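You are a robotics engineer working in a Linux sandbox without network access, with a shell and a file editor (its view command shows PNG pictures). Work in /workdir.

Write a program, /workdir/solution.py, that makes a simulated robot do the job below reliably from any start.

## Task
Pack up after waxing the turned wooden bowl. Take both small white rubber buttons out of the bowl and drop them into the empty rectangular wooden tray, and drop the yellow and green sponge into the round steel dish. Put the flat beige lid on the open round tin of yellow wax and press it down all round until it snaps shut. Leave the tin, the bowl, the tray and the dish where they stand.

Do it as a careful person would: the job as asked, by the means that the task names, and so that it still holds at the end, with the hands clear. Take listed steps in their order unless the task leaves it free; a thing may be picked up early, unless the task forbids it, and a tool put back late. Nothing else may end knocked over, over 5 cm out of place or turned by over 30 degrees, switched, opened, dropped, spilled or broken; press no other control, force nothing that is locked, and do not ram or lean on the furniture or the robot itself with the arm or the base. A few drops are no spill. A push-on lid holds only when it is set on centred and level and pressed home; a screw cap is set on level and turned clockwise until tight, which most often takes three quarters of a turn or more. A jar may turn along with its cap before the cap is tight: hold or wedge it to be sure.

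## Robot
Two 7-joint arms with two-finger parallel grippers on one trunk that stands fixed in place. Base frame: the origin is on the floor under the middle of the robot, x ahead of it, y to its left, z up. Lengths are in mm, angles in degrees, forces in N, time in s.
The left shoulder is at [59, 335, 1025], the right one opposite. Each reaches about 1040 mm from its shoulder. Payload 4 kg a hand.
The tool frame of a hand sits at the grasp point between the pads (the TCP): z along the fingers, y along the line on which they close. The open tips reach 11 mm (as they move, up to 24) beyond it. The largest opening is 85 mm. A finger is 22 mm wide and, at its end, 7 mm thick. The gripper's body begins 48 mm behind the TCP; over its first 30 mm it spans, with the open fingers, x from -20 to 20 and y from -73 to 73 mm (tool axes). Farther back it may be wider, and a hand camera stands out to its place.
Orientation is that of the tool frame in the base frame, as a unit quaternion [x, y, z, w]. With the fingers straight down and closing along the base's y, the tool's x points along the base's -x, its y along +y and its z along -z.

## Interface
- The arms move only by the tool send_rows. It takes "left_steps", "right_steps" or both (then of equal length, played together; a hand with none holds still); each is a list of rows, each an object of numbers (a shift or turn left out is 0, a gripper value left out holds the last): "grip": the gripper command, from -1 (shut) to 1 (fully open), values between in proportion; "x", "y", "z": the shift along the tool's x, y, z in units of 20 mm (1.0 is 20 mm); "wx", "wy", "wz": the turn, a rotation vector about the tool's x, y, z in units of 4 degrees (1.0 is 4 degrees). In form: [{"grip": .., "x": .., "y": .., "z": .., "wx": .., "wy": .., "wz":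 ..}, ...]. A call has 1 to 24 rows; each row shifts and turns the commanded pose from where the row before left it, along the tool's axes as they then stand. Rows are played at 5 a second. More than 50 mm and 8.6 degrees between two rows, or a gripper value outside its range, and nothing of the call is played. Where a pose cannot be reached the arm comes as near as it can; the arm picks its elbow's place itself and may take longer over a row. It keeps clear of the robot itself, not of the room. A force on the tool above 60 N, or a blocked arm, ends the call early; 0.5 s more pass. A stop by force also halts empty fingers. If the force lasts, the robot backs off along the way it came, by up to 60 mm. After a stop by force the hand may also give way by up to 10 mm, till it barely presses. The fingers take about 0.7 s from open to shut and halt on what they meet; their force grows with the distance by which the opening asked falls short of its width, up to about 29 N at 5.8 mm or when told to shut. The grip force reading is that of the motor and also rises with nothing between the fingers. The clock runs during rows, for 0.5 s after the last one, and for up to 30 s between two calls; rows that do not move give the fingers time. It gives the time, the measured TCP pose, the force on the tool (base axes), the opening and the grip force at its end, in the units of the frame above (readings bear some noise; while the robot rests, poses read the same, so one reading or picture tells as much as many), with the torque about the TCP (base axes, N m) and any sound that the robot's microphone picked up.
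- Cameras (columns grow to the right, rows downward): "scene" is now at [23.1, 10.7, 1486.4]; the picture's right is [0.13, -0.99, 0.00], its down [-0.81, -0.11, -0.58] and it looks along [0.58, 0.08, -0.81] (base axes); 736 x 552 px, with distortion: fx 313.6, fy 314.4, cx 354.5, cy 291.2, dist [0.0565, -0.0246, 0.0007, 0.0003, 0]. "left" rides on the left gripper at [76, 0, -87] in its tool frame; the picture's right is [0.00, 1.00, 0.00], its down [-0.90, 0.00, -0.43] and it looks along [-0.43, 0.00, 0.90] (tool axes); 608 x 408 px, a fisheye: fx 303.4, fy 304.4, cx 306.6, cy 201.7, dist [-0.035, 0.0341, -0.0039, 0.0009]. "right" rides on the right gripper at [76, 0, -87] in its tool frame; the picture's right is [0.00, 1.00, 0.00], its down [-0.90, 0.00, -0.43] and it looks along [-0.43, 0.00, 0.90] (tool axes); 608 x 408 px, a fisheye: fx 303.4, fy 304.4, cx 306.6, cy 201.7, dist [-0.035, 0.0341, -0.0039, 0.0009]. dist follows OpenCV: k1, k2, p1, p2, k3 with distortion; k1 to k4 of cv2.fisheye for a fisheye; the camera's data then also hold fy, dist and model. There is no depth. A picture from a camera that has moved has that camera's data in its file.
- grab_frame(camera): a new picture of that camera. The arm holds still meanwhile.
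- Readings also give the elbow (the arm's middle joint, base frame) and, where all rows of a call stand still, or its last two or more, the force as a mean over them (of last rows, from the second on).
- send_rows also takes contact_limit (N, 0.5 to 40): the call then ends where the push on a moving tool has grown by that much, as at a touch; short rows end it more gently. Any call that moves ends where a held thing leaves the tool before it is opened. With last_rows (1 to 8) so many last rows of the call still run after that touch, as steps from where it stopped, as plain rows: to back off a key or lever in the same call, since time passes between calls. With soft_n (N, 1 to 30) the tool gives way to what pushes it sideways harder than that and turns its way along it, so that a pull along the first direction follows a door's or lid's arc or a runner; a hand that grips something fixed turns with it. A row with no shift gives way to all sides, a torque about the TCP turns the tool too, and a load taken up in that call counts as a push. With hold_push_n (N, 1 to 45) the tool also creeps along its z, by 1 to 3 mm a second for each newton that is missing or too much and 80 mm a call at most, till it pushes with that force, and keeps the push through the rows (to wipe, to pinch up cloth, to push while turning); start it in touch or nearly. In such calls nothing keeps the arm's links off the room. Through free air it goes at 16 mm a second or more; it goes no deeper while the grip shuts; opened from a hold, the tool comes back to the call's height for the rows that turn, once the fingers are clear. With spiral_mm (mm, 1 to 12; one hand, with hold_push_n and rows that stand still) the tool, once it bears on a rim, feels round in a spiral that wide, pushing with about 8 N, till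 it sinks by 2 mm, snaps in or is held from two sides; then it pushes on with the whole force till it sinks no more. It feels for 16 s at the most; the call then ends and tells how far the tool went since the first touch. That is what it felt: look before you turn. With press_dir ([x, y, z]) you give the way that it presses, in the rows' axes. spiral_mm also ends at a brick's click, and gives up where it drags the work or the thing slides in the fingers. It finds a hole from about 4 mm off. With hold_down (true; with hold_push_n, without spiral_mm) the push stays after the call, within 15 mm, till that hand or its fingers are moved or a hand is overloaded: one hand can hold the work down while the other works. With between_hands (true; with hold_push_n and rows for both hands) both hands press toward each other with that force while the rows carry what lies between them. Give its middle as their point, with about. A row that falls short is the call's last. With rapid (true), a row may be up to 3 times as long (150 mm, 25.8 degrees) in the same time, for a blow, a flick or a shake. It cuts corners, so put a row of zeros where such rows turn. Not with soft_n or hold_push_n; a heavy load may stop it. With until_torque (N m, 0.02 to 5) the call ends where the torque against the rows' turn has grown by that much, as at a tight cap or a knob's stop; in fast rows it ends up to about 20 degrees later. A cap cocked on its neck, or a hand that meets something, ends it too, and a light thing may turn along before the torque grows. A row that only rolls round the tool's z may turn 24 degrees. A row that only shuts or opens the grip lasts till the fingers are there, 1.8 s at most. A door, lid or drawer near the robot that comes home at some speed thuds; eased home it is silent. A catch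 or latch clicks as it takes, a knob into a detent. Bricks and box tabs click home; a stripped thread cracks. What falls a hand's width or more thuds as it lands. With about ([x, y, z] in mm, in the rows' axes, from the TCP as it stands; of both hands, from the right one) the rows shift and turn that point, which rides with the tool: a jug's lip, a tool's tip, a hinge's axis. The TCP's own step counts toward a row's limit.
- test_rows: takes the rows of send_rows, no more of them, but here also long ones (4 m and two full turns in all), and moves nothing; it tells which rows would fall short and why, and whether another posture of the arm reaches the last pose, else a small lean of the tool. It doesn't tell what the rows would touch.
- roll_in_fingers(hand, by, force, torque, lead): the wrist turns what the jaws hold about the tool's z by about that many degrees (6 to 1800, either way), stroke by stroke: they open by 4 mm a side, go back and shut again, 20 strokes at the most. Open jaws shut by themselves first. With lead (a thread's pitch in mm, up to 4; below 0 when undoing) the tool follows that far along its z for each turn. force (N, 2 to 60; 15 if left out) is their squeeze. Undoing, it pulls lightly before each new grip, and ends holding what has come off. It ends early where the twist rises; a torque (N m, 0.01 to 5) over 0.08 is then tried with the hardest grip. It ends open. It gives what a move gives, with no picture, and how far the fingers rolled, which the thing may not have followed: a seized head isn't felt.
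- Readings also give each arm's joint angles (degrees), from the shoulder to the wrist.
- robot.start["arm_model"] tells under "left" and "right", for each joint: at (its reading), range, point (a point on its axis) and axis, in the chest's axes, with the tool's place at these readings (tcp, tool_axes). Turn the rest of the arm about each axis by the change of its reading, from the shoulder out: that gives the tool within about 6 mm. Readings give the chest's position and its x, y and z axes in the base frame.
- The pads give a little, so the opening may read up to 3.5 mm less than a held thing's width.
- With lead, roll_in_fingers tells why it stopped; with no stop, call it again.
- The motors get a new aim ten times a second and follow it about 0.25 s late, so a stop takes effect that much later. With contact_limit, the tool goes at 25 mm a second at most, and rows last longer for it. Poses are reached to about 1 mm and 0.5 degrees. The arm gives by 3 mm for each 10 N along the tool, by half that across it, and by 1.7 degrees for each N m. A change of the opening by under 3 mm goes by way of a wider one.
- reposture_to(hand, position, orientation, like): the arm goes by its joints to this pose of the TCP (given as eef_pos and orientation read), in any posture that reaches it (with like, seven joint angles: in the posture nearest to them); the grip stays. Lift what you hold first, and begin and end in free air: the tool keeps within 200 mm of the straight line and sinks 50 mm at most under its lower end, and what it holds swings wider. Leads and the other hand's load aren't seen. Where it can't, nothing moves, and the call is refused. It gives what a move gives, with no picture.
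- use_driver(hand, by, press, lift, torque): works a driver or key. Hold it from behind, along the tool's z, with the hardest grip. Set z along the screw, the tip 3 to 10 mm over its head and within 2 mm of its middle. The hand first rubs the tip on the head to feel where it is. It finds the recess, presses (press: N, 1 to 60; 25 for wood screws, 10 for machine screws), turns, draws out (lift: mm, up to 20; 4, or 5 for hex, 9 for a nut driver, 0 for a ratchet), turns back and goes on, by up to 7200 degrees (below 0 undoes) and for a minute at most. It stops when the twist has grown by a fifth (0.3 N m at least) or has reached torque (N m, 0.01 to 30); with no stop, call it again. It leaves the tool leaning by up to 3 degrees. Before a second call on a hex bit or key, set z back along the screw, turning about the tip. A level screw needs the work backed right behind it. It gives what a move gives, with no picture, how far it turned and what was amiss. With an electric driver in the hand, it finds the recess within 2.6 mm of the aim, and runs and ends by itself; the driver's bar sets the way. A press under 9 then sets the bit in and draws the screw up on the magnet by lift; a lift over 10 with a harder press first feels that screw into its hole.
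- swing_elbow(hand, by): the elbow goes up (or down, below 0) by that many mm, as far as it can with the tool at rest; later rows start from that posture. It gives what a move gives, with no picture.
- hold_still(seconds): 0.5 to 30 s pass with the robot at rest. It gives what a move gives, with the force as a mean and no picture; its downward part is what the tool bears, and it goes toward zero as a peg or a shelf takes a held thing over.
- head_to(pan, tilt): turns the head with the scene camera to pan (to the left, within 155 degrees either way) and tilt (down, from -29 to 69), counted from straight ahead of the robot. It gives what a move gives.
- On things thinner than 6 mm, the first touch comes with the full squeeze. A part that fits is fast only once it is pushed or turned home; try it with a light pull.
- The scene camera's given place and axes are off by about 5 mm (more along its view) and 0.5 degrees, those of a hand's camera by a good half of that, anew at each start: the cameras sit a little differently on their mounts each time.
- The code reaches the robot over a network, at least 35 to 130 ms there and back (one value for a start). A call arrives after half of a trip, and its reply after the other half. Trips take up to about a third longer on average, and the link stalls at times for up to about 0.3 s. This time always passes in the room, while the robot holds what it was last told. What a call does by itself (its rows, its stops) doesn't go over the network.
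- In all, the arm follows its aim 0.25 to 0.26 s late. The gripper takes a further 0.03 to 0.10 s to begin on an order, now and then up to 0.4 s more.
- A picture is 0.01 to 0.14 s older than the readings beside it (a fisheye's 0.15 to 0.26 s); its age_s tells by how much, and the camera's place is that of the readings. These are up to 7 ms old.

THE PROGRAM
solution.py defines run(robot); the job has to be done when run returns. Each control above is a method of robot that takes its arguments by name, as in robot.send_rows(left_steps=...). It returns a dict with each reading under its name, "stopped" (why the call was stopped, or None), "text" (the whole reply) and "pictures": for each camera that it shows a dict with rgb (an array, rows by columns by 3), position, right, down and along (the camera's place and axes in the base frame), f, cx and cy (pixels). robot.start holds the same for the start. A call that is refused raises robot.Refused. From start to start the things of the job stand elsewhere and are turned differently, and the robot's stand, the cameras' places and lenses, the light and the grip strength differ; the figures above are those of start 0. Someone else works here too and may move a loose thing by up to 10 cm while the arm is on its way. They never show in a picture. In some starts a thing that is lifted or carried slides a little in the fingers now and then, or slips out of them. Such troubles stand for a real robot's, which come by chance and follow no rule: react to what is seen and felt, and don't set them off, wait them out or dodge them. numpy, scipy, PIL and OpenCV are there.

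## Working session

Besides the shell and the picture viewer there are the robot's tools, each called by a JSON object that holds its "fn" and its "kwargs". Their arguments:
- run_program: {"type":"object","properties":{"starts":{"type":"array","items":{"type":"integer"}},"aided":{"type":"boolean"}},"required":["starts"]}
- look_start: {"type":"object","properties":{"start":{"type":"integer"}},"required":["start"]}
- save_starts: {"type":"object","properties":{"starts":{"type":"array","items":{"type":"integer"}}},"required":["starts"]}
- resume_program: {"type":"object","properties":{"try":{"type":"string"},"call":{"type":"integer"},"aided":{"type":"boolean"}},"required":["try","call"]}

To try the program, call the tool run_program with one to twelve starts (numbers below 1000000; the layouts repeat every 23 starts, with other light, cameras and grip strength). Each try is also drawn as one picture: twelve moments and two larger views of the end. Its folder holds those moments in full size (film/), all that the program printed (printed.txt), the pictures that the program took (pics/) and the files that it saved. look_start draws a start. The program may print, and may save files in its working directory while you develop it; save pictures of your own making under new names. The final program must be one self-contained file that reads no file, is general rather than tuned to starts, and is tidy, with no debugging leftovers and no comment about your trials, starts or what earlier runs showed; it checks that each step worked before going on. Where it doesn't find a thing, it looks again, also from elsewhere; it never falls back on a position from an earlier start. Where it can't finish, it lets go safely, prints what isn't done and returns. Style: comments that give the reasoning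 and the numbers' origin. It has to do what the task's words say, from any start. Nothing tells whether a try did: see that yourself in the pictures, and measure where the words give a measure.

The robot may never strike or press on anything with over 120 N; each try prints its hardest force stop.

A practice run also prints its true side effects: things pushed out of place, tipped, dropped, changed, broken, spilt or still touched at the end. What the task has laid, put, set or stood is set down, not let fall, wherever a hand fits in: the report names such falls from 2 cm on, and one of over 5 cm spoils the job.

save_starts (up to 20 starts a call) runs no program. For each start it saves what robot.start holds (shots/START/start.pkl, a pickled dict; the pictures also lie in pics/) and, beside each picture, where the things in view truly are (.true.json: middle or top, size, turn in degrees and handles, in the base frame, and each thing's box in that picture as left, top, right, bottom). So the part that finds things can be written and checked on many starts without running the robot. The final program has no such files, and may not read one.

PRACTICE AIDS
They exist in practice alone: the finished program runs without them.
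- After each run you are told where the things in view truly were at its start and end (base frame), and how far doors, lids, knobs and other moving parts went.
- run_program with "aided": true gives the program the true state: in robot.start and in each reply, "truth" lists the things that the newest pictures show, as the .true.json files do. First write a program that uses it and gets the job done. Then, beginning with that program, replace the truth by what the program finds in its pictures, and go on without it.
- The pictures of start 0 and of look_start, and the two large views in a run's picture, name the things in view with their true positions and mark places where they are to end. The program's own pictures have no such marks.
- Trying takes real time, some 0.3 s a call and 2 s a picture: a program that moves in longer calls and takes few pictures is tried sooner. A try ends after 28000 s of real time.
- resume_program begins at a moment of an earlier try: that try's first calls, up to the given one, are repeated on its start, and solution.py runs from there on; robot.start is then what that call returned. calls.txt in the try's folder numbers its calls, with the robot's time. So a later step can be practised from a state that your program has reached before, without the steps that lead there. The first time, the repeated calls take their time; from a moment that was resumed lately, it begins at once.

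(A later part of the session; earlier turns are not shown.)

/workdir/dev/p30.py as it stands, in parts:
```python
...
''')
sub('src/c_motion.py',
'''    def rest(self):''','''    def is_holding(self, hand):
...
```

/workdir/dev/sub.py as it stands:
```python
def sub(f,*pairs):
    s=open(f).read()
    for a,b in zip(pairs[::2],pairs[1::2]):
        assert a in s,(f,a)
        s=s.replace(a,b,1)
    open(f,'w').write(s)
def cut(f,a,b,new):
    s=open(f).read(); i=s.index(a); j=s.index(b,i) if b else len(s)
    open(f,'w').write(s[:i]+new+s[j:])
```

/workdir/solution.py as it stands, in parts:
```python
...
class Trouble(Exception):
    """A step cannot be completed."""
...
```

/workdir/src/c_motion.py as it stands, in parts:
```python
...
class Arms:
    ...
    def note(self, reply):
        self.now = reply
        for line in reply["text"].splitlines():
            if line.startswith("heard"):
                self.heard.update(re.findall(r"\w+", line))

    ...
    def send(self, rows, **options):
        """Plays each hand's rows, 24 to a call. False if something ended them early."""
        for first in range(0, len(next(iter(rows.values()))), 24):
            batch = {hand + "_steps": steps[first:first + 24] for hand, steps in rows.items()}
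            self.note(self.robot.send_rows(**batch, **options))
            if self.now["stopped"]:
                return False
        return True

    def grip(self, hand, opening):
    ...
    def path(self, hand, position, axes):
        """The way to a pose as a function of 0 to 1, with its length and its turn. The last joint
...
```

{"fn": "run_program", "kwargs": {"starts": [108,109,110,111,112,113,114,115,116,117,118,119]}}

```text
start 108: the program ran to its end; ended at 357 s after 238 calls; force stops 0; side effects: none; picture: runs/039_start108/film.png
truly, at the start (base frame, mm): tin of beeswax polish middle [644.0, -158.0, 927.0], turned 164.0 degrees; rubber gripping button middle [728.0, 130.0, 874.0], turned -90.0 degrees; button tray middle [589.0, 441.0, 863.0], turned -93.0 degrees; rubber gripping button middle [772.0, 130.0, 874.0], turned -90.0 degrees; waxing sponge middle [750.0, 82.0, 870.0]; steel parts dish middle [819.0, -153.0, 873.0], turned 13.0 degrees; cherry bowl blank middle [630.0, -150.0, 882.0], turned -90.0 degrees; wax tin lid middle [580.0, -340.0, 855.0], turned -90.0 degrees; turned cherry bowl middle [750.0, 100.0, 882.0], turned -90.0 degrees
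truly, at the end (base frame, mm): tin of beeswax polish middle [641.0, -158.0, 927.0], turned 165.0 degrees; rubber gripping button middle [589.0, 408.0, 872.0], turned -15.0 degrees; button tray middle [589.0, 441.0, 863.0], turned -93.0 degrees; rubber gripping button middle [588.0, 471.0, 872.0], turned 10.0 degrees; waxing sponge middle [818.0, -152.0, 867.0]; steel parts dish middle [819.0, -153.0, 873.0], turned 13.0 degrees; drilled plywood strip middle [600.0, -600.0, 858.0], turned -90.0 degrees
truly, parts that move: tool drawer slides from 0 (shut) to 330 (open) mm: 0 at the start, 0 to 0 on the way, 0 at the end; third plywood jaw slides from 0 (shut) to 18 (open) mm: 0 at the start, 0 to 0 on the way, 0 at the end; press ram slides from 0 (shut) to 29 (open) mm: 0 at the start, 0 to 0 on the way, 0 at the end; fourth plywood jaw slides from 0 (shut) to 18 (open) mm: -0 at the start, -0 to -0 on the way, -0 at the end; second plywood jaw slides from 0 (shut) to 18 (open) mm: 0 at the start, 0 to 0 on the way, 0 at the end; fixings drawer slides from 0 (shut) to 330 (open) mm: 0 at the start, 0 to 0 on the way, 0 at the end; first plywood jaw slides from 0 (shut) to 18 (open) mm: 0 at the start, 0 to 0 on the way, 0 at the end; drill table slides from 0 (shut) to 32 (open) mm: 0 at the start, 0 to 0 on the way, 0 at the end

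start 109: the program ran to its end; ended at 344 s after 239 calls; force stops 0; side effects: none; picture: runs/039_start109/film.png
truly, at the start (base frame, mm): tin of beeswax polish middle [684.0, -179.0, 927.0], turned -156.0 degrees; rubber gripping button middle [778.0, 80.0, 874.0], turned -90.0 degrees; button tray middle [609.0, 329.0, 863.0], turned -93.0 degrees; rubber gripping button middle [822.0, 80.0, 874.0], turned -90.0 degrees; waxing sponge middle [800.0, 32.0, 870.0]; steel parts dish middle [871.0, -207.0, 873.0], turned 179.0 degrees; cherry bowl blank middle [680.0, -200.0, 882.0], turned -90.0 degrees; wax tin lid middle [630.0, -390.0, 855.0], turned -90.0 degrees; turned cherry bowl middle [800.0, 50.0, 882.0], turned -90.0 degrees
truly, at the end (base frame, mm): tin of beeswax polish middle [684.0, -180.0, 927.0], turned -156.0 degrees; rubber gripping button middle [609.0, 301.0, 872.0], turned -20.0 degrees; button tray middle [609.0, 329.0, 863.0], turned -93.0 degrees; rubber gripping button middle [612.0, 351.0, 864.0], turned 4.0 degrees; waxing sponge middle [869.0, -205.0, 867.0]; steel parts dish middle [871.0, -207.0, 873.0], turned 179.0 degrees; drilled plywood strip middle [650.0, -650.0, 858.0], turned -90.0 degrees
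truly, parts that move: tool drawer slides from 0 (shut) to 330 (open) mm: 0 at the start, 0 to 0 on the way, 0 at the end; third plywood jaw slides from 0 (shut) to 18 (open) mm: 0 at the start, 0 to 0 on the way, 0 at the end; fourth plywood jaw slides from 0 (shut) to 18 (open) mm: -0 at the start, -0 to -0 on the way, -0 at the end; second plywood jaw slides from 0 (shut) to 18 (open) mm: 0 at the start, 0 to 0 on the way, 0 at the end; first plywood jaw slides from 0 (shut) to 18 (open) mm: 0 at the start, 0 to 0 on the way, 0 at the end; fixings drawer slides from 0 (shut) to 330 (open) mm: 0 at the start, 0 to 0 on the way, 0 at the end; press ram slides from 0 (shut) to 29 (open) mm: 0 at the start, 0 to 0 on the way, 0 at the end; finishing drawer slides from 0 (shut) to 330 (open) mm: 0 at the start, 0 to 0 on the way, 0 at the end

start 110: the program ran to its end; ended at 369 s after 255 calls; force stops 0; side effects: none; picture: runs/039_start110/film.png
truly, at the start (base frame, mm): tin of beeswax polish middle [645.0, -151.0, 927.0], turned 65.0 degrees; rubber gripping button middle [728.0, 130.0, 874.0], turned -90.0 degrees; button tray middle [643.0, 482.0, 863.0], turned 144.0 degrees; rubber gripping button middle [772.0, 130.0, 874.0], turned -90.0 degrees; waxing sponge middle [750.0, 82.0, 870.0]; steel parts dish middle [818.0, -188.0, 873.0], turned 8.0 degrees; cherry bowl blank middle [630.0, -150.0, 882.0], turned -90.0 degrees; wax tin lid middle [580.0, -340.0, 855.0], turned -90.0 degrees
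truly, at the end (base frame, mm): tin of beeswax polish middle [642.0, -156.0, 927.0], turned 65.0 degrees; rubber gripping button middle [669.0, 464.0, 872.0], turned 9.0 degrees; button tray middle [643.0, 482.0, 863.0], turned 144.0 degrees; rubber gripping button middle [619.0, 500.0, 872.0], turned 12.0 degrees; waxing sponge middle [815.0, -189.0, 867.0]; steel parts dish middle [818.0, -188.0, 873.0], turned 8.0 degrees; drilled plywood strip middle [600.0, -600.0, 858.0], turned -90.0 degrees
truly, parts that move: tool drawer slides from 0 (shut) to 330 (open) mm: 0 at the start, 0 to 0 on the way, 0 at the end; third plywood jaw slides from 0 (shut) to 18 (open) mm: 0 at the start, 0 to 0 on the way, 0 at the end; fourth plywood jaw slides from 0 (shut) to 18 (open) mm: -0 at the start, -0 to -0 on the way, -0 at the end; press ram slides from 0 (shut) to 29 (open) mm: 0 at the start, 0 to 0 on the way, 0 at the end; second plywood jaw slides from 0 (shut) to 18 (open) mm: 0 at the start, 0 to 0 on the way, 0 at the end; first plywood jaw slides from 0 (shut) to 18 (open) mm: 0 at the start, 0 to 0 on the way, 0 at the end; fixings drawer slides from 0 (shut) to 330 (open) mm: 0 at the start, 0 to 0 on the way, 0 at the end; drill table slides from 0 (shut) to 32 (open) mm: 0 at the start, 0 to 0 on the way, 0 at the end

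start 111: the program ran to its end; ended at 356 s after 231 calls; force stops 0; side effects: none; picture: runs/039_start111/film.png
truly, at the start (base frame, mm): tin of beeswax polish middle [603.0, -205.0, 927.0], turned 12.0 degrees; rubber gripping button middle [678.0, 80.0, 874.0], turned -90.0 degrees; button tray middle [622.0, 301.0, 863.0], turned 175.0 degrees; rubber gripping button middle [722.0, 80.0, 874.0], turned -90.0 degrees; waxing sponge middle [700.0, 32.0, 870.0]; steel parts dish middle [783.0, -206.0, 873.0], turned 103.0 degrees; cherry bowl blank middle [580.0, -200.0, 882.0], turned -90.0 degrees; wax tin lid middle [530.0, -390.0, 855.0], turned -90.0 degrees; turned cherry bowl middle [700.0, 50.0, 882.0], turned -90.0 degrees
truly, at the end (base frame, mm): tin of beeswax polish middle [603.0, -203.0, 927.0], turned 11.0 degrees; rubber gripping button middle [649.0, 299.0, 872.0], turned -20.0 degrees; button tray middle [622.0, 301.0, 863.0], turned 175.0 degrees; rubber gripping button middle [590.0, 302.0, 872.0], turned -3.0 degrees; waxing sponge middle [781.0, -202.0, 867.0]; steel parts dish middle [783.0, -206.0, 873.0], turned 103.0 degrees; drilled plywood strip middle [550.0, -650.0, 858.0], turned -90.0 degrees
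truly, parts that move: tool drawer slides from 0 (shut) to 330 (open) mm: 0 at the start, 0 to 0 on the way, 0 at the end; third plywood jaw slides from 0 (shut) to 18 (open) mm: 0 at the start, 0 to 0 on the way, 0 at the end; fourth plywood jaw slides from 0 (shut) to 18 (open) mm: -0 at the start, -0 to -0 on the way, -0 at the end; press ram slides from 0 (shut) to 29 (open) mm: 0 at the start, 0 to 0 on the way, 0 at the end; second plywood jaw slides from 0 (shut) to 18 (open) mm: 0 at the start, 0 to 0 on the way, 0 at the end; fixings drawer slides from 0 (shut) to 330 (open) mm: 0 at the start, 0 to 0 on the way, 0 at the end; drill stop button slides from 0 (shut) to 3 (open) mm: -0 at the start, -0 to -0 on the way, -0 at the end; slotted anvil plate turns from 0 (shut) to 270 (open) degrees: 0 at the start, 0 to 0 on the way, 0 at the end

start 112: the program ran to its end; ended at 369 s after 245 calls; force stops 0; side effects: none; picture: runs/039_start112/film.png
truly, at the start (base frame, mm): tin of beeswax polish middle [617.0, -145.0, 927.0], turned 110.0 degrees; rubber gripping button middle [728.0, 130.0, 874.0], turned -90.0 degrees; button tray middle [622.0, 559.0, 863.0], turned -78.0 degrees; rubber gripping button middle [772.0, 130.0, 874.0], turned -90.0 degrees; waxing sponge middle [750.0, 82.0, 870.0]; steel parts dish middle [824.0, -152.0, 873.0], turned 168.0 degrees; drilled plywood strip middle [600.0, -600.0, 858.0], turned -90.0 degrees
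truly, at the end (base frame, mm): tin of beeswax polish middle [615.0, -145.0, 927.0], turned 109.0 degrees; rubber gripping button middle [629.0, 530.0, 872.0], turned 16.0 degrees; button tray middle [623.0, 559.0, 863.0], turned -78.0 degrees; rubber gripping button middle [614.0, 592.0, 872.0], turned 20.0 degrees; waxing sponge middle [827.0, -151.0, 867.0]; steel parts dish middle [824.0, -152.0, 873.0], turned 168.0 degrees; drilled plywood strip middle [600.0, -600.0, 858.0], turned -90.0 degrees
truly, parts that move: tool drawer slides from 0 (shut) to 330 (open) mm: 0 at the start, 0 to 0 on the way, 0 at the end; third plywood jaw slides from 0 (shut) to 18 (open) mm: 0 at the start, 0 to 0 on the way, 0 at the end; fourth plywood jaw slides from 0 (shut) to 18 (open) mm: -0 at the start, -0 to -0 on the way, -0 at the end; press ram slides from 0 (shut) to 29 (open) mm: 0 at the start, 0 to 0 on the way, 0 at the end; second plywood jaw slides from 0 (shut) to 18 (open) mm: 0 at the start, 0 to 0 on the way, 0 at the end; first plywood jaw slides from 0 (shut) to 18 (open) mm: 0 at the start, 0 to 0 on the way, 0 at the end; fixings drawer slides from 0 (shut) to 330 (open) mm: 0 at the start, 0 to 0 on the way, 0 at the end; drill table slides from 0 (shut) to 32 (open) mm: 0 at the start, 0 to 0 on the way, 0 at the end

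start 113: the program ran to its end; ended at 375 s after 245 calls; force stops 0; side effects: none; picture: runs/039_start113/film.png
truly, at the start (base frame, mm): tin of beeswax polish middle [555.0, -100.0, 927.0], turned -90.0 degrees; rubber gripping button middle [678.0, 180.0, 874.0], turned -90.0 degrees; button tray middle [540.0, 400.0, 863.0], turned -179.0 degrees; rubber gripping button middle [722.0, 180.0, 874.0], turned -90.0 degrees; waxing sponge middle [700.0, 132.0, 870.0]; steel parts dish middle [780.0, -120.0, 873.0], turned -90.0 degrees; cherry bowl blank middle [580.0, -100.0, 882.0], turned -90.0 degrees; wax tin lid middle [530.0, -290.0, 855.0], turned -90.0 degrees; turned cherry bowl middle [700.0, 150.0, 882.0], turned -90.0 degrees; tool drawer middle [629.0, 100.0, 719.0], slid to 0.0 (shut 0.0, open 330.0); drilled plywood strip middle [735.0, -350.0, 858.0], turned -94.0 degrees
truly, at the end (base frame, mm): tin of beeswax polish middle [555.0, -98.0, 927.0], turned -90.0 degrees; rubber gripping button middle [573.0, 400.0, 872.0], turned -9.0 degrees; button tray middle [540.0, 400.0, 863.0], turned -179.0 degrees; rubber gripping button middle [513.0, 402.0, 872.0], turned -149.0 degrees; waxing sponge middle [777.0, -117.0, 867.0]; steel parts dish middle [780.0, -120.0, 873.0], turned -90.0 degrees; drilled plywood strip middle [550.0, -550.0, 858.0], turned -90.0 degrees
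truly, parts that move: tool drawer slides from 0 (shut) to 330 (open) mm: 0 at the start, 0 to 0 on the way, 0 at the end; third plywood jaw slides from 0 (shut) to 18 (open) mm: 0 at the start, 0 to 0 on the way, 0 at the end; fourth plywood jaw slides from 0 (shut) to 18 (open) mm: -0 at the start, -0 to -0 on the way, -0 at the end; second plywood jaw slides from 0 (shut) to 18 (open) mm: 0 at the start, 0 to 0 on the way, 0 at the end; first plywood jaw slides from 0 (shut) to 18 (open) mm: 0 at the start, 0 to 0 on the way, 0 at the end; fixings drawer slides from 0 (shut) to 330 (open) mm: 0 at the start, 0 to 0 on the way, 0 at the end; press ram slides from 0 (shut) to 29 (open) mm: 0 at the start, 0 to 0 on the way, 0 at the end; finishing drawer slides from 0 (shut) to 330 (open) mm: 0 at the start, 0 to 0 on the way, 0 at the end

start 114: the program ran to its end; ended at 345 s after 235 calls; force stops 0; side effects: none; picture: runs/039_start114/film.png
truly, at the start (base frame, mm): tin of beeswax polish middle [622.0, -135.0, 927.0], turned 6.0 degrees; rubber gripping button middle [728.0, 130.0, 874.0], turned -90.0 degrees; button tray middle [557.0, 377.0, 863.0], turned 97.0 degrees; rubber gripping button middle [772.0, 130.0, 874.0], turned -90.0 degrees; waxing sponge middle [750.0, 82.0, 870.0]; steel parts dish middle [830.0, -170.0, 873.0], turned -90.0 degrees; cherry bowl blank middle [630.0, -150.0, 882.0], turned -90.0 degrees; wax tin lid middle [580.0, -340.0, 855.0], turned -90.0 degrees
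truly, at the end (base frame, mm): tin of beeswax polish middle [623.0, -134.0, 927.0], turned 5.0 degrees; rubber gripping button middle [562.0, 346.0, 872.0], turned -2.0 degrees; button tray middle [557.0, 377.0, 863.0], turned 97.0 degrees; rubber gripping button middle [553.0, 408.0, 872.0], turned 3.0 degrees; waxing sponge middle [835.0, -170.0, 867.0]; steel parts dish middle [830.0, -170.0, 873.0], turned -90.0 degrees; drilled plywood strip middle [600.0, -600.0, 858.0], turned -90.0 degrees
truly, parts that move: tool drawer slides from 0 (shut) to 330 (open) mm: 0 at the start, 0 to 0 on the way, 0 at the end; third plywood jaw slides from 0 (shut) to 18 (open) mm: 0 at the start, 0 to 0 on the way, 0 at the end; fourth plywood jaw slides from 0 (shut) to 18 (open) mm: -0 at the start, -0 to -0 on the way, -0 at the end; second plywood jaw slides from 0 (shut) to 18 (open) mm: 0 at the start, 0 to 0 on the way, 0 at the end; first plywood jaw slides from 0 (shut) to 18 (open) mm: 0 at the start, 0 to 0 on the way, 0 at the end; fixings drawer slides from 0 (shut) to 330 (open) mm: 0 at the start, 0 to 0 on the way, 0 at the end; press ram slides from 0 (shut) to 29 (open) mm: 0 at the start, 0 to 0 on the way, 0 at the end; finishing drawer slides from 0 (shut) to 330 (open) mm: 0 at the start, 0 to 0 on the way, 0 at the end

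start 115: the program ran to its end; ended at 362 s after 250 calls; force stops 0; side effects: none; picture: runs/039_start115/film.png
truly, at the start (base frame, mm): tin of beeswax polish middle [584.0, -123.0, 927.0], turned -99.0 degrees; rubber gripping button middle [678.0, 180.0, 874.0], turned -90.0 degrees; button tray middle [581.0, 534.0, 863.0], turned 89.0 degrees; rubber gripping button middle [722.0, 180.0, 874.0], turned -90.0 degrees; waxing sponge middle [700.0, 132.0, 870.0]; steel parts dish middle [771.0, -133.0, 873.0], turned -115.0 degrees; cherry bowl blank middle [580.0, -100.0, 882.0], turned -90.0 degrees; wax tin lid middle [530.0, -290.0, 855.0], turned -90.0 degrees
truly, at the end (base frame, mm): tin of beeswax polish middle [586.0, -119.0, 927.0], turned -99.0 degrees; rubber gripping button middle [580.0, 563.0, 872.0], turned 7.0 degrees; button tray middle [581.0, 534.0, 863.0], turned 89.0 degrees; rubber gripping button middle [581.0, 502.0, 872.0], turned 21.0 degrees; waxing sponge middle [768.0, -132.0, 867.0]; steel parts dish middle [771.0, -133.0, 873.0], turned -115.0 degrees; drilled plywood strip middle [550.0, -550.0, 858.0], turned -90.0 degrees
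truly, parts that move: press ram slides from 0 (shut) to 29 (open) mm: 0 at the start, 0 to 0 on the way, 0 at the end; tool drawer slides from 0 (shut) to 330 (open) mm: 0 at the start, 0 to 0 on the way, 0 at the end; fourth plywood jaw slides from 0 (shut) to 18 (open) mm: -0 at the start, -0 to -0 on the way, -0 at the end; third plywood jaw slides from 0 (shut) to 18 (open) mm: 0 at the start, 0 to 0 on the way, 0 at the end; slotted anvil plate turns from 0 (shut) to 270 (open) degrees: 0 at the start, 0 to 0 on the way, 0 at the end; second plywood jaw slides from 0 (shut) to 18 (open) mm: 0 at the start, 0 to 0 on the way, 0 at the end; fixings drawer slides from 0 (shut) to 330 (open) mm: 0 at the start, 0 to 0 on the way, 0 at the end; drill table slides from 0 (shut) to 32 (open) mm: 0 at the start, 0 to 0 on the way, 0 at the end

start 116: the program ran to its end; ended at 352 s after 239 calls; force stops 0; side effects: none; picture: runs/039_start116/film.png
truly, at the start (base frame, mm): tin of beeswax polish middle [663.0, -154.0, 927.0], turned -178.0 degrees; rubber gripping button middle [778.0, 130.0, 874.0], turned -90.0 degrees; button tray middle [601.0, 391.0, 863.0], turned -70.0 degrees; rubber gripping button middle [822.0, 130.0, 874.0], turned -90.0 degrees; waxing sponge middle [800.0, 82.0, 870.0]; steel parts dish middle [880.0, -170.0, 873.0], turned -90.0 degrees; turned cherry bowl middle [800.0, 100.0, 882.0], turned -90.0 degrees
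truly, at the end (base frame, mm): tin of beeswax polish middle [661.0, -153.0, 927.0], turned -178.0 degrees; rubber gripping button middle [611.0, 365.0, 872.0], turned -20.0 degrees; button tray middle [601.0, 391.0, 863.0], turned -70.0 degrees; rubber gripping button middle [599.0, 408.0, 864.0], turned 22.0 degrees; waxing sponge middle [877.0, -169.0, 867.0]; steel parts dish middle [880.0, -170.0, 873.0], turned -90.0 degrees; drilled plywood strip middle [650.0, -600.0, 858.0], turned -90.0 degrees
truly, parts that move: tool drawer slides from 0 (shut) to 330 (open) mm: 0 at the start, 0 to 0 on the way, 0 at the end; third plywood jaw slides from 0 (shut) to 18 (open) mm: 0 at the start, 0 to 0 on the way, 0 at the end; fourth plywood jaw slides from 0 (shut) to 18 (open) mm: -0 at the start, -0 to -0 on the way, -0 at the end; second plywood jaw slides from 0 (shut) to 18 (open) mm: 0 at the start, 0 to 0 on the way, 0 at the end; first plywood jaw slides from 0 (shut) to 18 (open) mm: 0 at the start, 0 to 0 on the way, 0 at the end; fixings drawer slides from 0 (shut) to 330 (open) mm: 0 at the start, 0 to 0 on the way, 0 at the end; press ram slides from 0 (shut) to 29 (open) mm: 0 at the start, 0 to 0 on the way, 0 at the end; finishing drawer slides from 0 (shut) to 330 (open) mm: 0 at the start, 0 to 0 on the way, 0 at the end

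start 117: the program ran to its end; ended at 419 s after 291 calls; force stops 0; side effects: none; picture: runs/039_start117/film.png
truly, at the start (base frame, mm): tin of beeswax polish middle [645.0, -148.0, 927.0], turned 96.0 degrees; rubber gripping button middle [728.0, 130.0, 874.0], turned -90.0 degrees; button tray middle [641.0, 402.0, 863.0], turned 91.0 degrees; rubber gripping button middle [772.0, 130.0, 874.0], turned -90.0 degrees; waxing sponge middle [750.0, 82.0, 870.0]; steel parts dish middle [802.0, -113.0, 873.0], turned -90.0 degrees; cherry bowl blank middle [630.0, -150.0, 882.0], turned -90.0 degrees; wax tin lid middle [580.0, -340.0, 855.0], turned -90.0 degrees; turned cherry bowl middle [750.0, 100.0, 882.0], turned -90.0 degrees
truly, at the end (base frame, mm): tin of beeswax polish middle [643.0, -148.0, 927.0], turned 96.0 degrees; rubber gripping button middle [644.0, 371.0, 872.0], turned 0.0 degrees; button tray middle [641.0, 402.0, 863.0], turned 91.0 degrees; rubber gripping button middle [642.0, 431.0, 872.0], turned 5.0 degrees; waxing sponge middle [805.0, -106.0, 867.0]; steel parts dish middle [802.0, -113.0, 873.0], turned -90.0 degrees; drilled plywood strip middle [600.0, -600.0, 858.0], turned -90.0 degrees
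truly, parts that move: tool drawer slides from 0 (shut) to 330 (open) mm: 0 at the start, 0 to 0 on the way, 0 at the end; third plywood jaw slides from 0 (shut) to 18 (open) mm: 0 at the start, 0 to 0 on the way, 0 at the end; fourth plywood jaw slides from 0 (shut) to 18 (open) mm: -0 at the start, -0 to -0 on the way, -0 at the end; press ram slides from 0 (shut) to 29 (open) mm: 0 at the start, 0 to 0 on the way, 0 at the end; second plywood jaw slides from 0 (shut) to 18 (open) mm: 0 at the start, 0 to 0 on the way, 0 at the end; fixings drawer slides from 0 (shut) to 330 (open) mm: 0 at the start, 0 to 0 on the way, 0 at the end; drill table slides from 0 (shut) to 32 (open) mm: 0 at the start, 0 to 0 on the way, 0 at the end; drill stop button slides from 0 (shut) to 3 (open) mm: -0 at the start, -0 to -0 on the way, -0 at the end
Trying again with the lid: the lid is not between the hands.

start 118: the program ran to its end; ended at 362 s after 243 calls; force stops 0; side effects: none; picture: runs/039_start118/film.png
truly, at the start (base frame, mm): tin of beeswax polish middle [609.0, -129.0, 927.0], turned -88.0 degrees; rubber gripping button middle [728.0, 130.0, 874.0], turned -90.0 degrees; button tray middle [627.0, 396.0, 863.0], turned 160.0 degrees; rubber gripping button middle [772.0, 130.0, 874.0], turned -90.0 degrees; waxing sponge middle [750.0, 82.0, 870.0]; steel parts dish middle [830.0, -170.0, 873.0], turned -90.0 degrees; cherry bowl blank middle [630.0, -150.0, 882.0], turned -90.0 degrees; wax tin lid middle [580.0, -340.0, 855.0], turned -90.0 degrees
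truly, at the end (base frame, mm): tin of beeswax polish middle [608.0, -128.0, 927.0], turned -87.0 degrees; rubber gripping button middle [656.0, 385.0, 872.0], turned -17.0 degrees; button tray middle [627.0, 396.0, 863.0], turned 160.0 degrees; rubber gripping button middle [601.0, 409.0, 872.0], turned 3.0 degrees; waxing sponge middle [827.0, -169.0, 867.0]; steel parts dish middle [830.0, -170.0, 873.0], turned -90.0 degrees; drilled plywood strip middle [600.0, -600.0, 858.0], turned -90.0 degrees
truly, parts that move: tool drawer slides from 0 (shut) to 330 (open) mm: 0 at the start, 0 to 0 on the way, 0 at the end; third plywood jaw slides from 0 (shut) to 18 (open) mm: 0 at the start, 0 to 0 on the way, 0 at the end; fourth plywood jaw slides from 0 (shut) to 18 (open) mm: -0 at the start, -0 to -0 on the way, -0 at the end; second plywood jaw slides from 0 (shut) to 18 (open) mm: 0 at the start, 0 to 0 on the way, 0 at the end; fixings drawer slides from 0 (shut) to 330 (open) mm: 0 at the start, 0 to 0 on the way, 0 at the end; drill table slides from 0 (shut) to 32 (open) mm: 0 at the start, 0 to 0 on the way, 0 at the end; drill spindle turns from 0 (shut) to 360 (open) degrees: 0 at the start, 0 to 0 on the way, 0 at the end; drill stop button slides from 0 (shut) to 3 (open) mm: -0 at the start, -0 to -0 on the way, -0 at the end

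start 119: the program ran to its end; ended at 367 s after 247 calls; force stops 0; side effects: none; picture: runs/039_start119/film.png
truly, at the start (base frame, mm): tin of beeswax polish middle [674.0, -77.0, 927.0], turned 9.0 degrees; rubber gripping button middle [778.0, 180.0, 874.0], turned -90.0 degrees; button tray middle [635.0, 584.0, 863.0], turned -107.0 degrees; rubber gripping button middle [822.0, 180.0, 874.0], turned -90.0 degrees; waxing sponge middle [800.0, 132.0, 870.0]; steel parts dish middle [858.0, -71.0, 873.0], turned 81.0 degrees; wax tin lid middle [630.0, -290.0, 855.0], turned -90.0 degrees; cherry bowl blank middle [680.0, -100.0, 882.0], turned -90.0 degrees
truly, at the end (base frame, mm): tin of beeswax polish middle [671.0, -79.0, 927.0], turned 9.0 degrees; rubber gripping button middle [623.0, 557.0, 872.0], turned 4.0 degrees; button tray middle [635.0, 584.0, 863.0], turned -107.0 degrees; rubber gripping button middle [626.0, 600.0, 864.0], turned 119.0 degrees; waxing sponge middle [858.0, -72.0, 867.0]; steel parts dish middle [858.0, -71.0, 873.0], turned 81.0 degrees; drilled plywood strip middle [650.0, -550.0, 858.0], turned -90.0 degrees
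truly, parts that move: tool drawer slides from 0 (shut) to 330 (open) mm: 0 at the start, 0 to 0 on the way, 0 at the end; third plywood jaw slides from 0 (shut) to 18 (open) mm: 0 at the start, 0 to 0 on the way, 0 at the end; fourth plywood jaw slides from 0 (shut) to 18 (open) mm: -0 at the start, -0 to -0 on the way, -0 at the end; second plywood jaw slides from 0 (shut) to 18 (open) mm: 0 at the start, 0 to 0 on the way, 0 at the end; first plywood jaw slides from 0 (shut) to 18 (open) mm: 0 at the start, 0 to 0 on the way, 0 at the end; fixings drawer slides from 0 (shut) to 330 (open) mm: 0 at the start, 0 to 0 on the way, 0 at the end; drill table slides from 0 (shut) to 32 (open) mm: 0 at the start, 0 to 0 on the way, 0 at the end; drill stop button slides from 0 (shut) to 3 (open) mm: -0 at the start, -0 to -0 on the way, -0 at the end
```

```bash
cd /workdir; grep -E "PRINT|STOP|NOTE|inspect|REFUSED|MOVED" runs/039*/log.txt | sed 's/.log.txt//' | cut -c10-150; sed -n '/\] tin /,$p' runs/039_start117/log.txt | cut -c1-120 | head -30
```

```text
start108:[297#202] inspect [ 642.8 -157.6  942. ] (([ 641.7, -156.7,  942.6]), ([-0.1, -0.6])) []
start108:[302#204] NOTE 204 heard: snap
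start108:[352#236] inspect [ 640.8 -157.6  942. ] (([ 640. , -157.7,  941.4]), ([-0.4, -1. ])) []
start109:[286#203] inspect [ 683.6 -178.   942. ] (([ 681.6, -178.7,  942.5]), ([ 0.3, -0. ])) []
start109:[290#205] NOTE 205 heard: snap
start109:[339#237] inspect [ 683.6 -182.   942. ] (([ 683.5, -180.6,  941.5]), ([0., 0.])) []
start110:[294#208] inspect [ 642.2 -151.4  942. ] (([ 642.2, -149.4,  946. ]), ([-0.6, -5.9])) []
start110:[309#219] inspect [ 642.2 -155.4  942. ] (([ 641.7, -154.9,  942.9]), ([-0.3, -0.8])) []
start110:[314#221] NOTE 221 heard: snap
start110:[363#253] inspect [ 642.2 -157.4  942. ] (([ 640.9, -156.5,  941.7]), ([-0.6, -1. ])) []
start111:[296#195] inspect [ 601.1 -201.6  942. ] (([ 601.6, -201.5,  942.6]), ([-0.4, -1. ])) []
start111:[301#197] NOTE 197 heard: snap
start111:[351#229] inspect [ 603.1 -201.6  942. ] (([ 603. , -202. ,  941.5]), ([-0.2, -0.8])) []
start112:[294#201] STOP 201 stopped in row 4 (right hand): the held thing left the tool; the commanded pose is now the measured one
start112:[309#209] inspect [ 615.5 -144.1  942. ] (([ 615.7, -144.6,  942.6]), ([-0.1, -0.4])) []
start112:[314#211] NOTE 211 heard: snap
start112:[364#243] inspect [ 615.5 -146.1  942. ] (([ 615.8, -145.9,  941.2]), ([-0.1, -0.7])) []
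start113:[314#209] inspect [555.5 -99.  942. ] (([554.2, -99.6, 942.7]), ([-0.1, -0.4])) []
start113:[319#211] NOTE 211 heard: snap
start113:[369#243] inspect [553.5 -99.  942. ] (([555. , -99.5, 941.4]), ([ 0. , -0.4])) []
start114:[287#199] inspect [ 621. -133.  942.] (([ 619.4, -133.1,  942.6]), ([ 0.2, -0.4])) []
start114:[291#201] NOTE 201 heard: snap
start114:[339#233] inspect [ 623. -133.  942.] (([ 621.8, -133.2,  941.5]), ([ 0.3, -0.4])) []
start115:[293#203] inspect [ 582.9 -121.1  942. ] (([ 580.6, -121.6,  945.1]), ([3.9, 1.2])) []
start115:[304#214] inspect [ 584.9 -121.1  942. ] (([ 583.9, -120.7,  942.5]), ([-0.1, -0.1])) []
start115:[308#216] NOTE 216 heard: snap
start115:[356#248] inspect [ 586.9 -119.1  942. ] (([ 585.2, -118.8,  941.5]), ([-0. ,  0.1])) []
start116:[133#83] NOTE 83 left hand out of reach, approached as far as the arm can: row 1
start116:[293#203] inspect [ 660.7 -153.7  942. ] (([ 661. , -153.2,  942.5]), ([ 0.3, -0. ])) []
start116:[297#205] NOTE 205 heard: snap
start116:[347#237] inspect [ 660.7 -153.7  942. ] (([ 660.5, -154. ,  941.2]), ([ 0.4, -0. ])) []
start117:[261#178] PRINT Trying again with the lid: the lid is not between the hands.
start117:[276#188] inspect [ 648.  -148.2  942. ] (([ 643.5, -150. ,  935. ]), ([-0.5,  1.8])) []
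start117:[360#255] inspect [ 642.2 -146.4  942. ] (([ 641.6, -147.7,  942.4]), ([-0. , -0.4])) []
start117:[365#257] NOTE 257 heard: snap
start117:[414#289] inspect [ 644.2 -148.4  942. ] (([ 642.3, -148.5,  941.4]), ([-0.1, -0. ])) []
start118:[301#207] inspect [ 608.3 -129.7  942. ] (([ 607.3, -128.6,  942.7]), ([ 0.1, -0.6])) []
start118:[306#209] NOTE 209 heard: snap
start118:[357#241] inspect [ 608.3 -127.7  942. ] (([ 607.6, -127.8,  941.5]), ([ 0.2, -0.6])) []
start119:[291#198] inspect [672.2 -76.7 942. ] (([671.5, -75. , 944.8]), ([ 3.2, -3.5])) []
start119:[306#210] inspect [676.2 -78.7 942. ] (([675.3, -79.3, 942.5]), ([-0.2, -0.5])) []
start119:[311#212] NOTE 212 heard: snap
start119:[361#245] inspect [670.2 -76.7 942. ] (([671.7, -78.5, 941.2]), ([-0.3, -0.8])) []
[214#144] tin [ 644.1 -148.2  939. ] [ 644.  -148.2  939. ] []
[235#156] line 125.0 lid [ 578. -340.  850.] [ 579.3 -340.3  860. ] []
[239#159] left touch [ 0.9 -0.5 -1.6]
[241#160] right touch [-0.4  1.1 -0.9]
[245#165] bias -1.8 [-0.1  0.6  0. ]
[250#169]   held [ 578.5 -340.2  870.3] [ 2.2 -4.3] sag 7.29 [] [48. 50. -5. 77.  1.  7. 94.] [-23.  45. -34.  78.  26. 
[253#172]   held [ 578.8 -341.2  873.9] [-1.7  1.8] sag -3.65 [] [48. 50. -5. 77.  1.  8. 94.] [-23.  45. -34.  78.  26.
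[256#175]   held [ 578.5 -341.   860. ] [-0.  -0.2] sag 0.22 [] [48. 50. -5. 77.  1.  7. 94.] [-23.  45. -34.  78.  26. 
[261#178] PRINT Trying again with the lid: the lid is not between the hands.
[276#188] inspect [ 648.  -148.2  942. ] (([ 643.5, -150. ,  935. ]), ([-0.5,  1.8])) []
[280#192] tin [ 644.  -148.2  939. ] [ 644.2 -148.4  939. ] []
[298#204] line 120.0 lid [ 578. -342.  850.] [ 578.2 -341.3  860. ] []
[302#207] left touch [-0.1 -0.5 -1.7]
[304#208] right touch [-1.  -0.5 -0.8]
[306#211] bias -1.77 [-0.9  0.6  0. ]
[312#215]   held [ 577.6 -341.9  871.3] [ 1.  -1.8] sag 3.12 [] [ 42.  51. -13.  76.   1.   9. 104.] [-22.  43. -30.  79
[314#218]   held [ 577.6 -341.8  872.3] [ 0.3 -0.7] sag 1.12 [] [ 42.  51. -13.  76.   1.   9. 104.] [-22.  43. -30.  79
[319#221]   held [ 579.1 -340.7 1028.2] [-0.1  0.6] sag -0.89 [] [ 42.  41. -14.  65.   2.  30. 100.] [-21.  37. -32.  6
[325#224] wax [ 644.2 -148.4  939. ] Spot(at=([ 644.2, -148.4,  939. ]), yaw=0, size=()) [ 645.4 -148.4  939. ] []
[327#226]   held [ 644.5 -149.3 1027.9] [ 1.8 -1.8] sag 3.36 [] [  1.  44. -44.  70.  -4.  41. 140.] [  5.  47. -26.  39
[329#229]   held [ 644.9 -149.5 1028.8] [ 1.  -0.3] sag 0.87 [] [  1.  44. -44.  70.  -4.  42. 140.] [  5.  47. -26.  39
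[333#232]   held [ 644.9 -148.6  955.4] [0.3 0.9] sag -1.21 [] [ -0.  49. -45.  77.  -2.  32. 143.] [  3.  48. -26.  52.
[335#235]   held [ 643.9 -147.9  950.2] [0.8 0.1] sag 0.12 [] [ -0.  50. -45.  77.  -2.  31. 143.] [  3.  48. -26.  53. 
[337#238]   held [ 644.6 -149.   951.3] [0.5 0.4] sag -0.38 [] [ -0.  50. -45.  77.  -2.  31. 143.] [  3.  48. -26.  52.
[339#241]   held [ 644.3 -149.   951.2] [0.7 0.6] sag -0.6 [] [ -0.  50. -45.  77.  -2.  31. 143.] [  3.  48. -26.  53. 
[342#244]   held [ 644.  -147.6  950.9] [0.8 0.3] sag -0.16 [] [ -0.  50. -45.  77.  -2.  31. 143.] [  3.  48. -26.  53.
[360#255] inspect [ 642.2 -146.4  942. ] (([ 641.6, -147.7,  942.4]), ([-0. , -0.4])) []
[365#257] NOTE 257 heard: snap
[365#257]   press [ 670.1 -148.6  940.3] [-3.7 -0.7 17.9] {'heard', 'snap'}
[372#261]   press [ 613.3 -148.8  940.9] [-4.6 -2.  17.1] {'heard', 'snap'}
```

```bash
cd /workdir && python3 - <<'EOF'
import sys; sys.path.insert(0,'dev')
from sub import sub,cut
sub('src/c_motion.py','''            self.note(self.robot.send_rows(**batch, **options))
''','''            try:
                self.note(self.robot.send_rows(**batch, **options))
            except self.robot.Refused as refusal:
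                raise Trouble(f"a move was refused: {refusal}") from refusal
''')
EOF
python3 mkfinal.py && cp solution.py bak/final_candidate.py && grep -nE "\blog\(|\bT\(|dbg|truth|pickle|open\(" solution.py; grep -nE '#' solution.py | sed 's/^\([0-9]*\):.*# /\1: /' | cut -c1-125 | grep -v ==== ; md5sum solution.py
```

```text
unused def run
1397 lines
165:        tints = np.log(colours[:, :2] / colours[:, 1:])
189:        r, g, b = np.moveaxis(np.log((colour + 1) / view.grey), -1, 0)
18: ---- The robot (from its description and its arm model) ----
22: upper arm 421 + forearm 314, less what keeps the elbow bent by 25 degrees
24: a hand camera looks this far inward of the tool's z
28: ---- The bench and the things on it (measured sizes; heights are above the floor) ----
30: x and y limits of what the two arms can reach
32: radii, heights
36: the wooden block under the tin
40: the lid's top once its skirt has slipped over the tin's neck
42: length, width, height
44: a TCP this high clears everything in the work area, with its load
45: a move by the joints may sink by 50 mm
140: the polynomial folds back outside the picture
190: red is the first to be clipped
194: A lamp's sheen makes the wax and the lid both brighter and paler.
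284: weaker slopes than this are grain
297: A level disc is given by its visible radius and the mix of red, green and blue that sets it off
298: best: the wax from the tin's white rim, the lid from both the bench and the wood.
336: the slant is let go by stages
424: between a disc's 4 and a rectangle's 3.46
452: 0.06 is grain
615: the elbow sinks sideways over many moves
652: Obstacles are functions that give the distance of points from them. Each reaches down to the
653: bench, so a pose that is clear of them can also be reached straight from above.
721: The pads meet the thing 8 mm behind their tips; their lowest corner stays `raised`
722: over the thing's foot.
731: held by its screw, it may pop out
732: all the way that the fingers close
762: the head's pan and tilt
834: more than that, and the tin has moved between the views
891: of its width; 0 is the full grip
892: the TCP's height on the way
893: the camera's distance from the container before setting it down
896: A button that falls bounces far, so it is carried just over the bowl's rim. The sponge has to
897: pass the tin, and the full grip would crush it flat.
901: the bowl's depth and a margin: so far above its goal a hand slows down
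934: tall tools stand further back
973: A hard thing has to read its own width: more would be a container's wall caught along with it.
994: one to each half, so that they do not meet
1001: An early touch is the rim of a container that was moved, or else the thing has slid
1002: down in the fingers: a second look tells which.
1035: where a missing thing may lie, the likeliest last
1062: The lid is 94 mm wide and a gripper opens to 85, so it is held at three points of its side: by
1063: the edges of the right hand's two parted pads, and across from them by one left fingertip. The
1064: left hand leans far over, as the two hands would not fit side by side.
1066: TCP to lid's axis
1067: from the pads' edges to the left fingertip
1068: the fingertips stay this far above the lid's underside
1156: The left hand comes down well out, to pass the right hand's camera.
1169: The lid's side is only 10 mm high, so each hand feels for the bench to find its height.
1205: the two arms disagree by up to 2 mm
1278: The open wax is smaller than the lid, so it seems to lie some 7 mm lower.
1336: The arm has given by some 10 mm, and would drag the tin if it moved on too soon.
1345: each try takes the lid from another side
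1349: it snaps at about 8 N
2281c1a2294a8436e00bd2dd8ff561c7  solution.py
```

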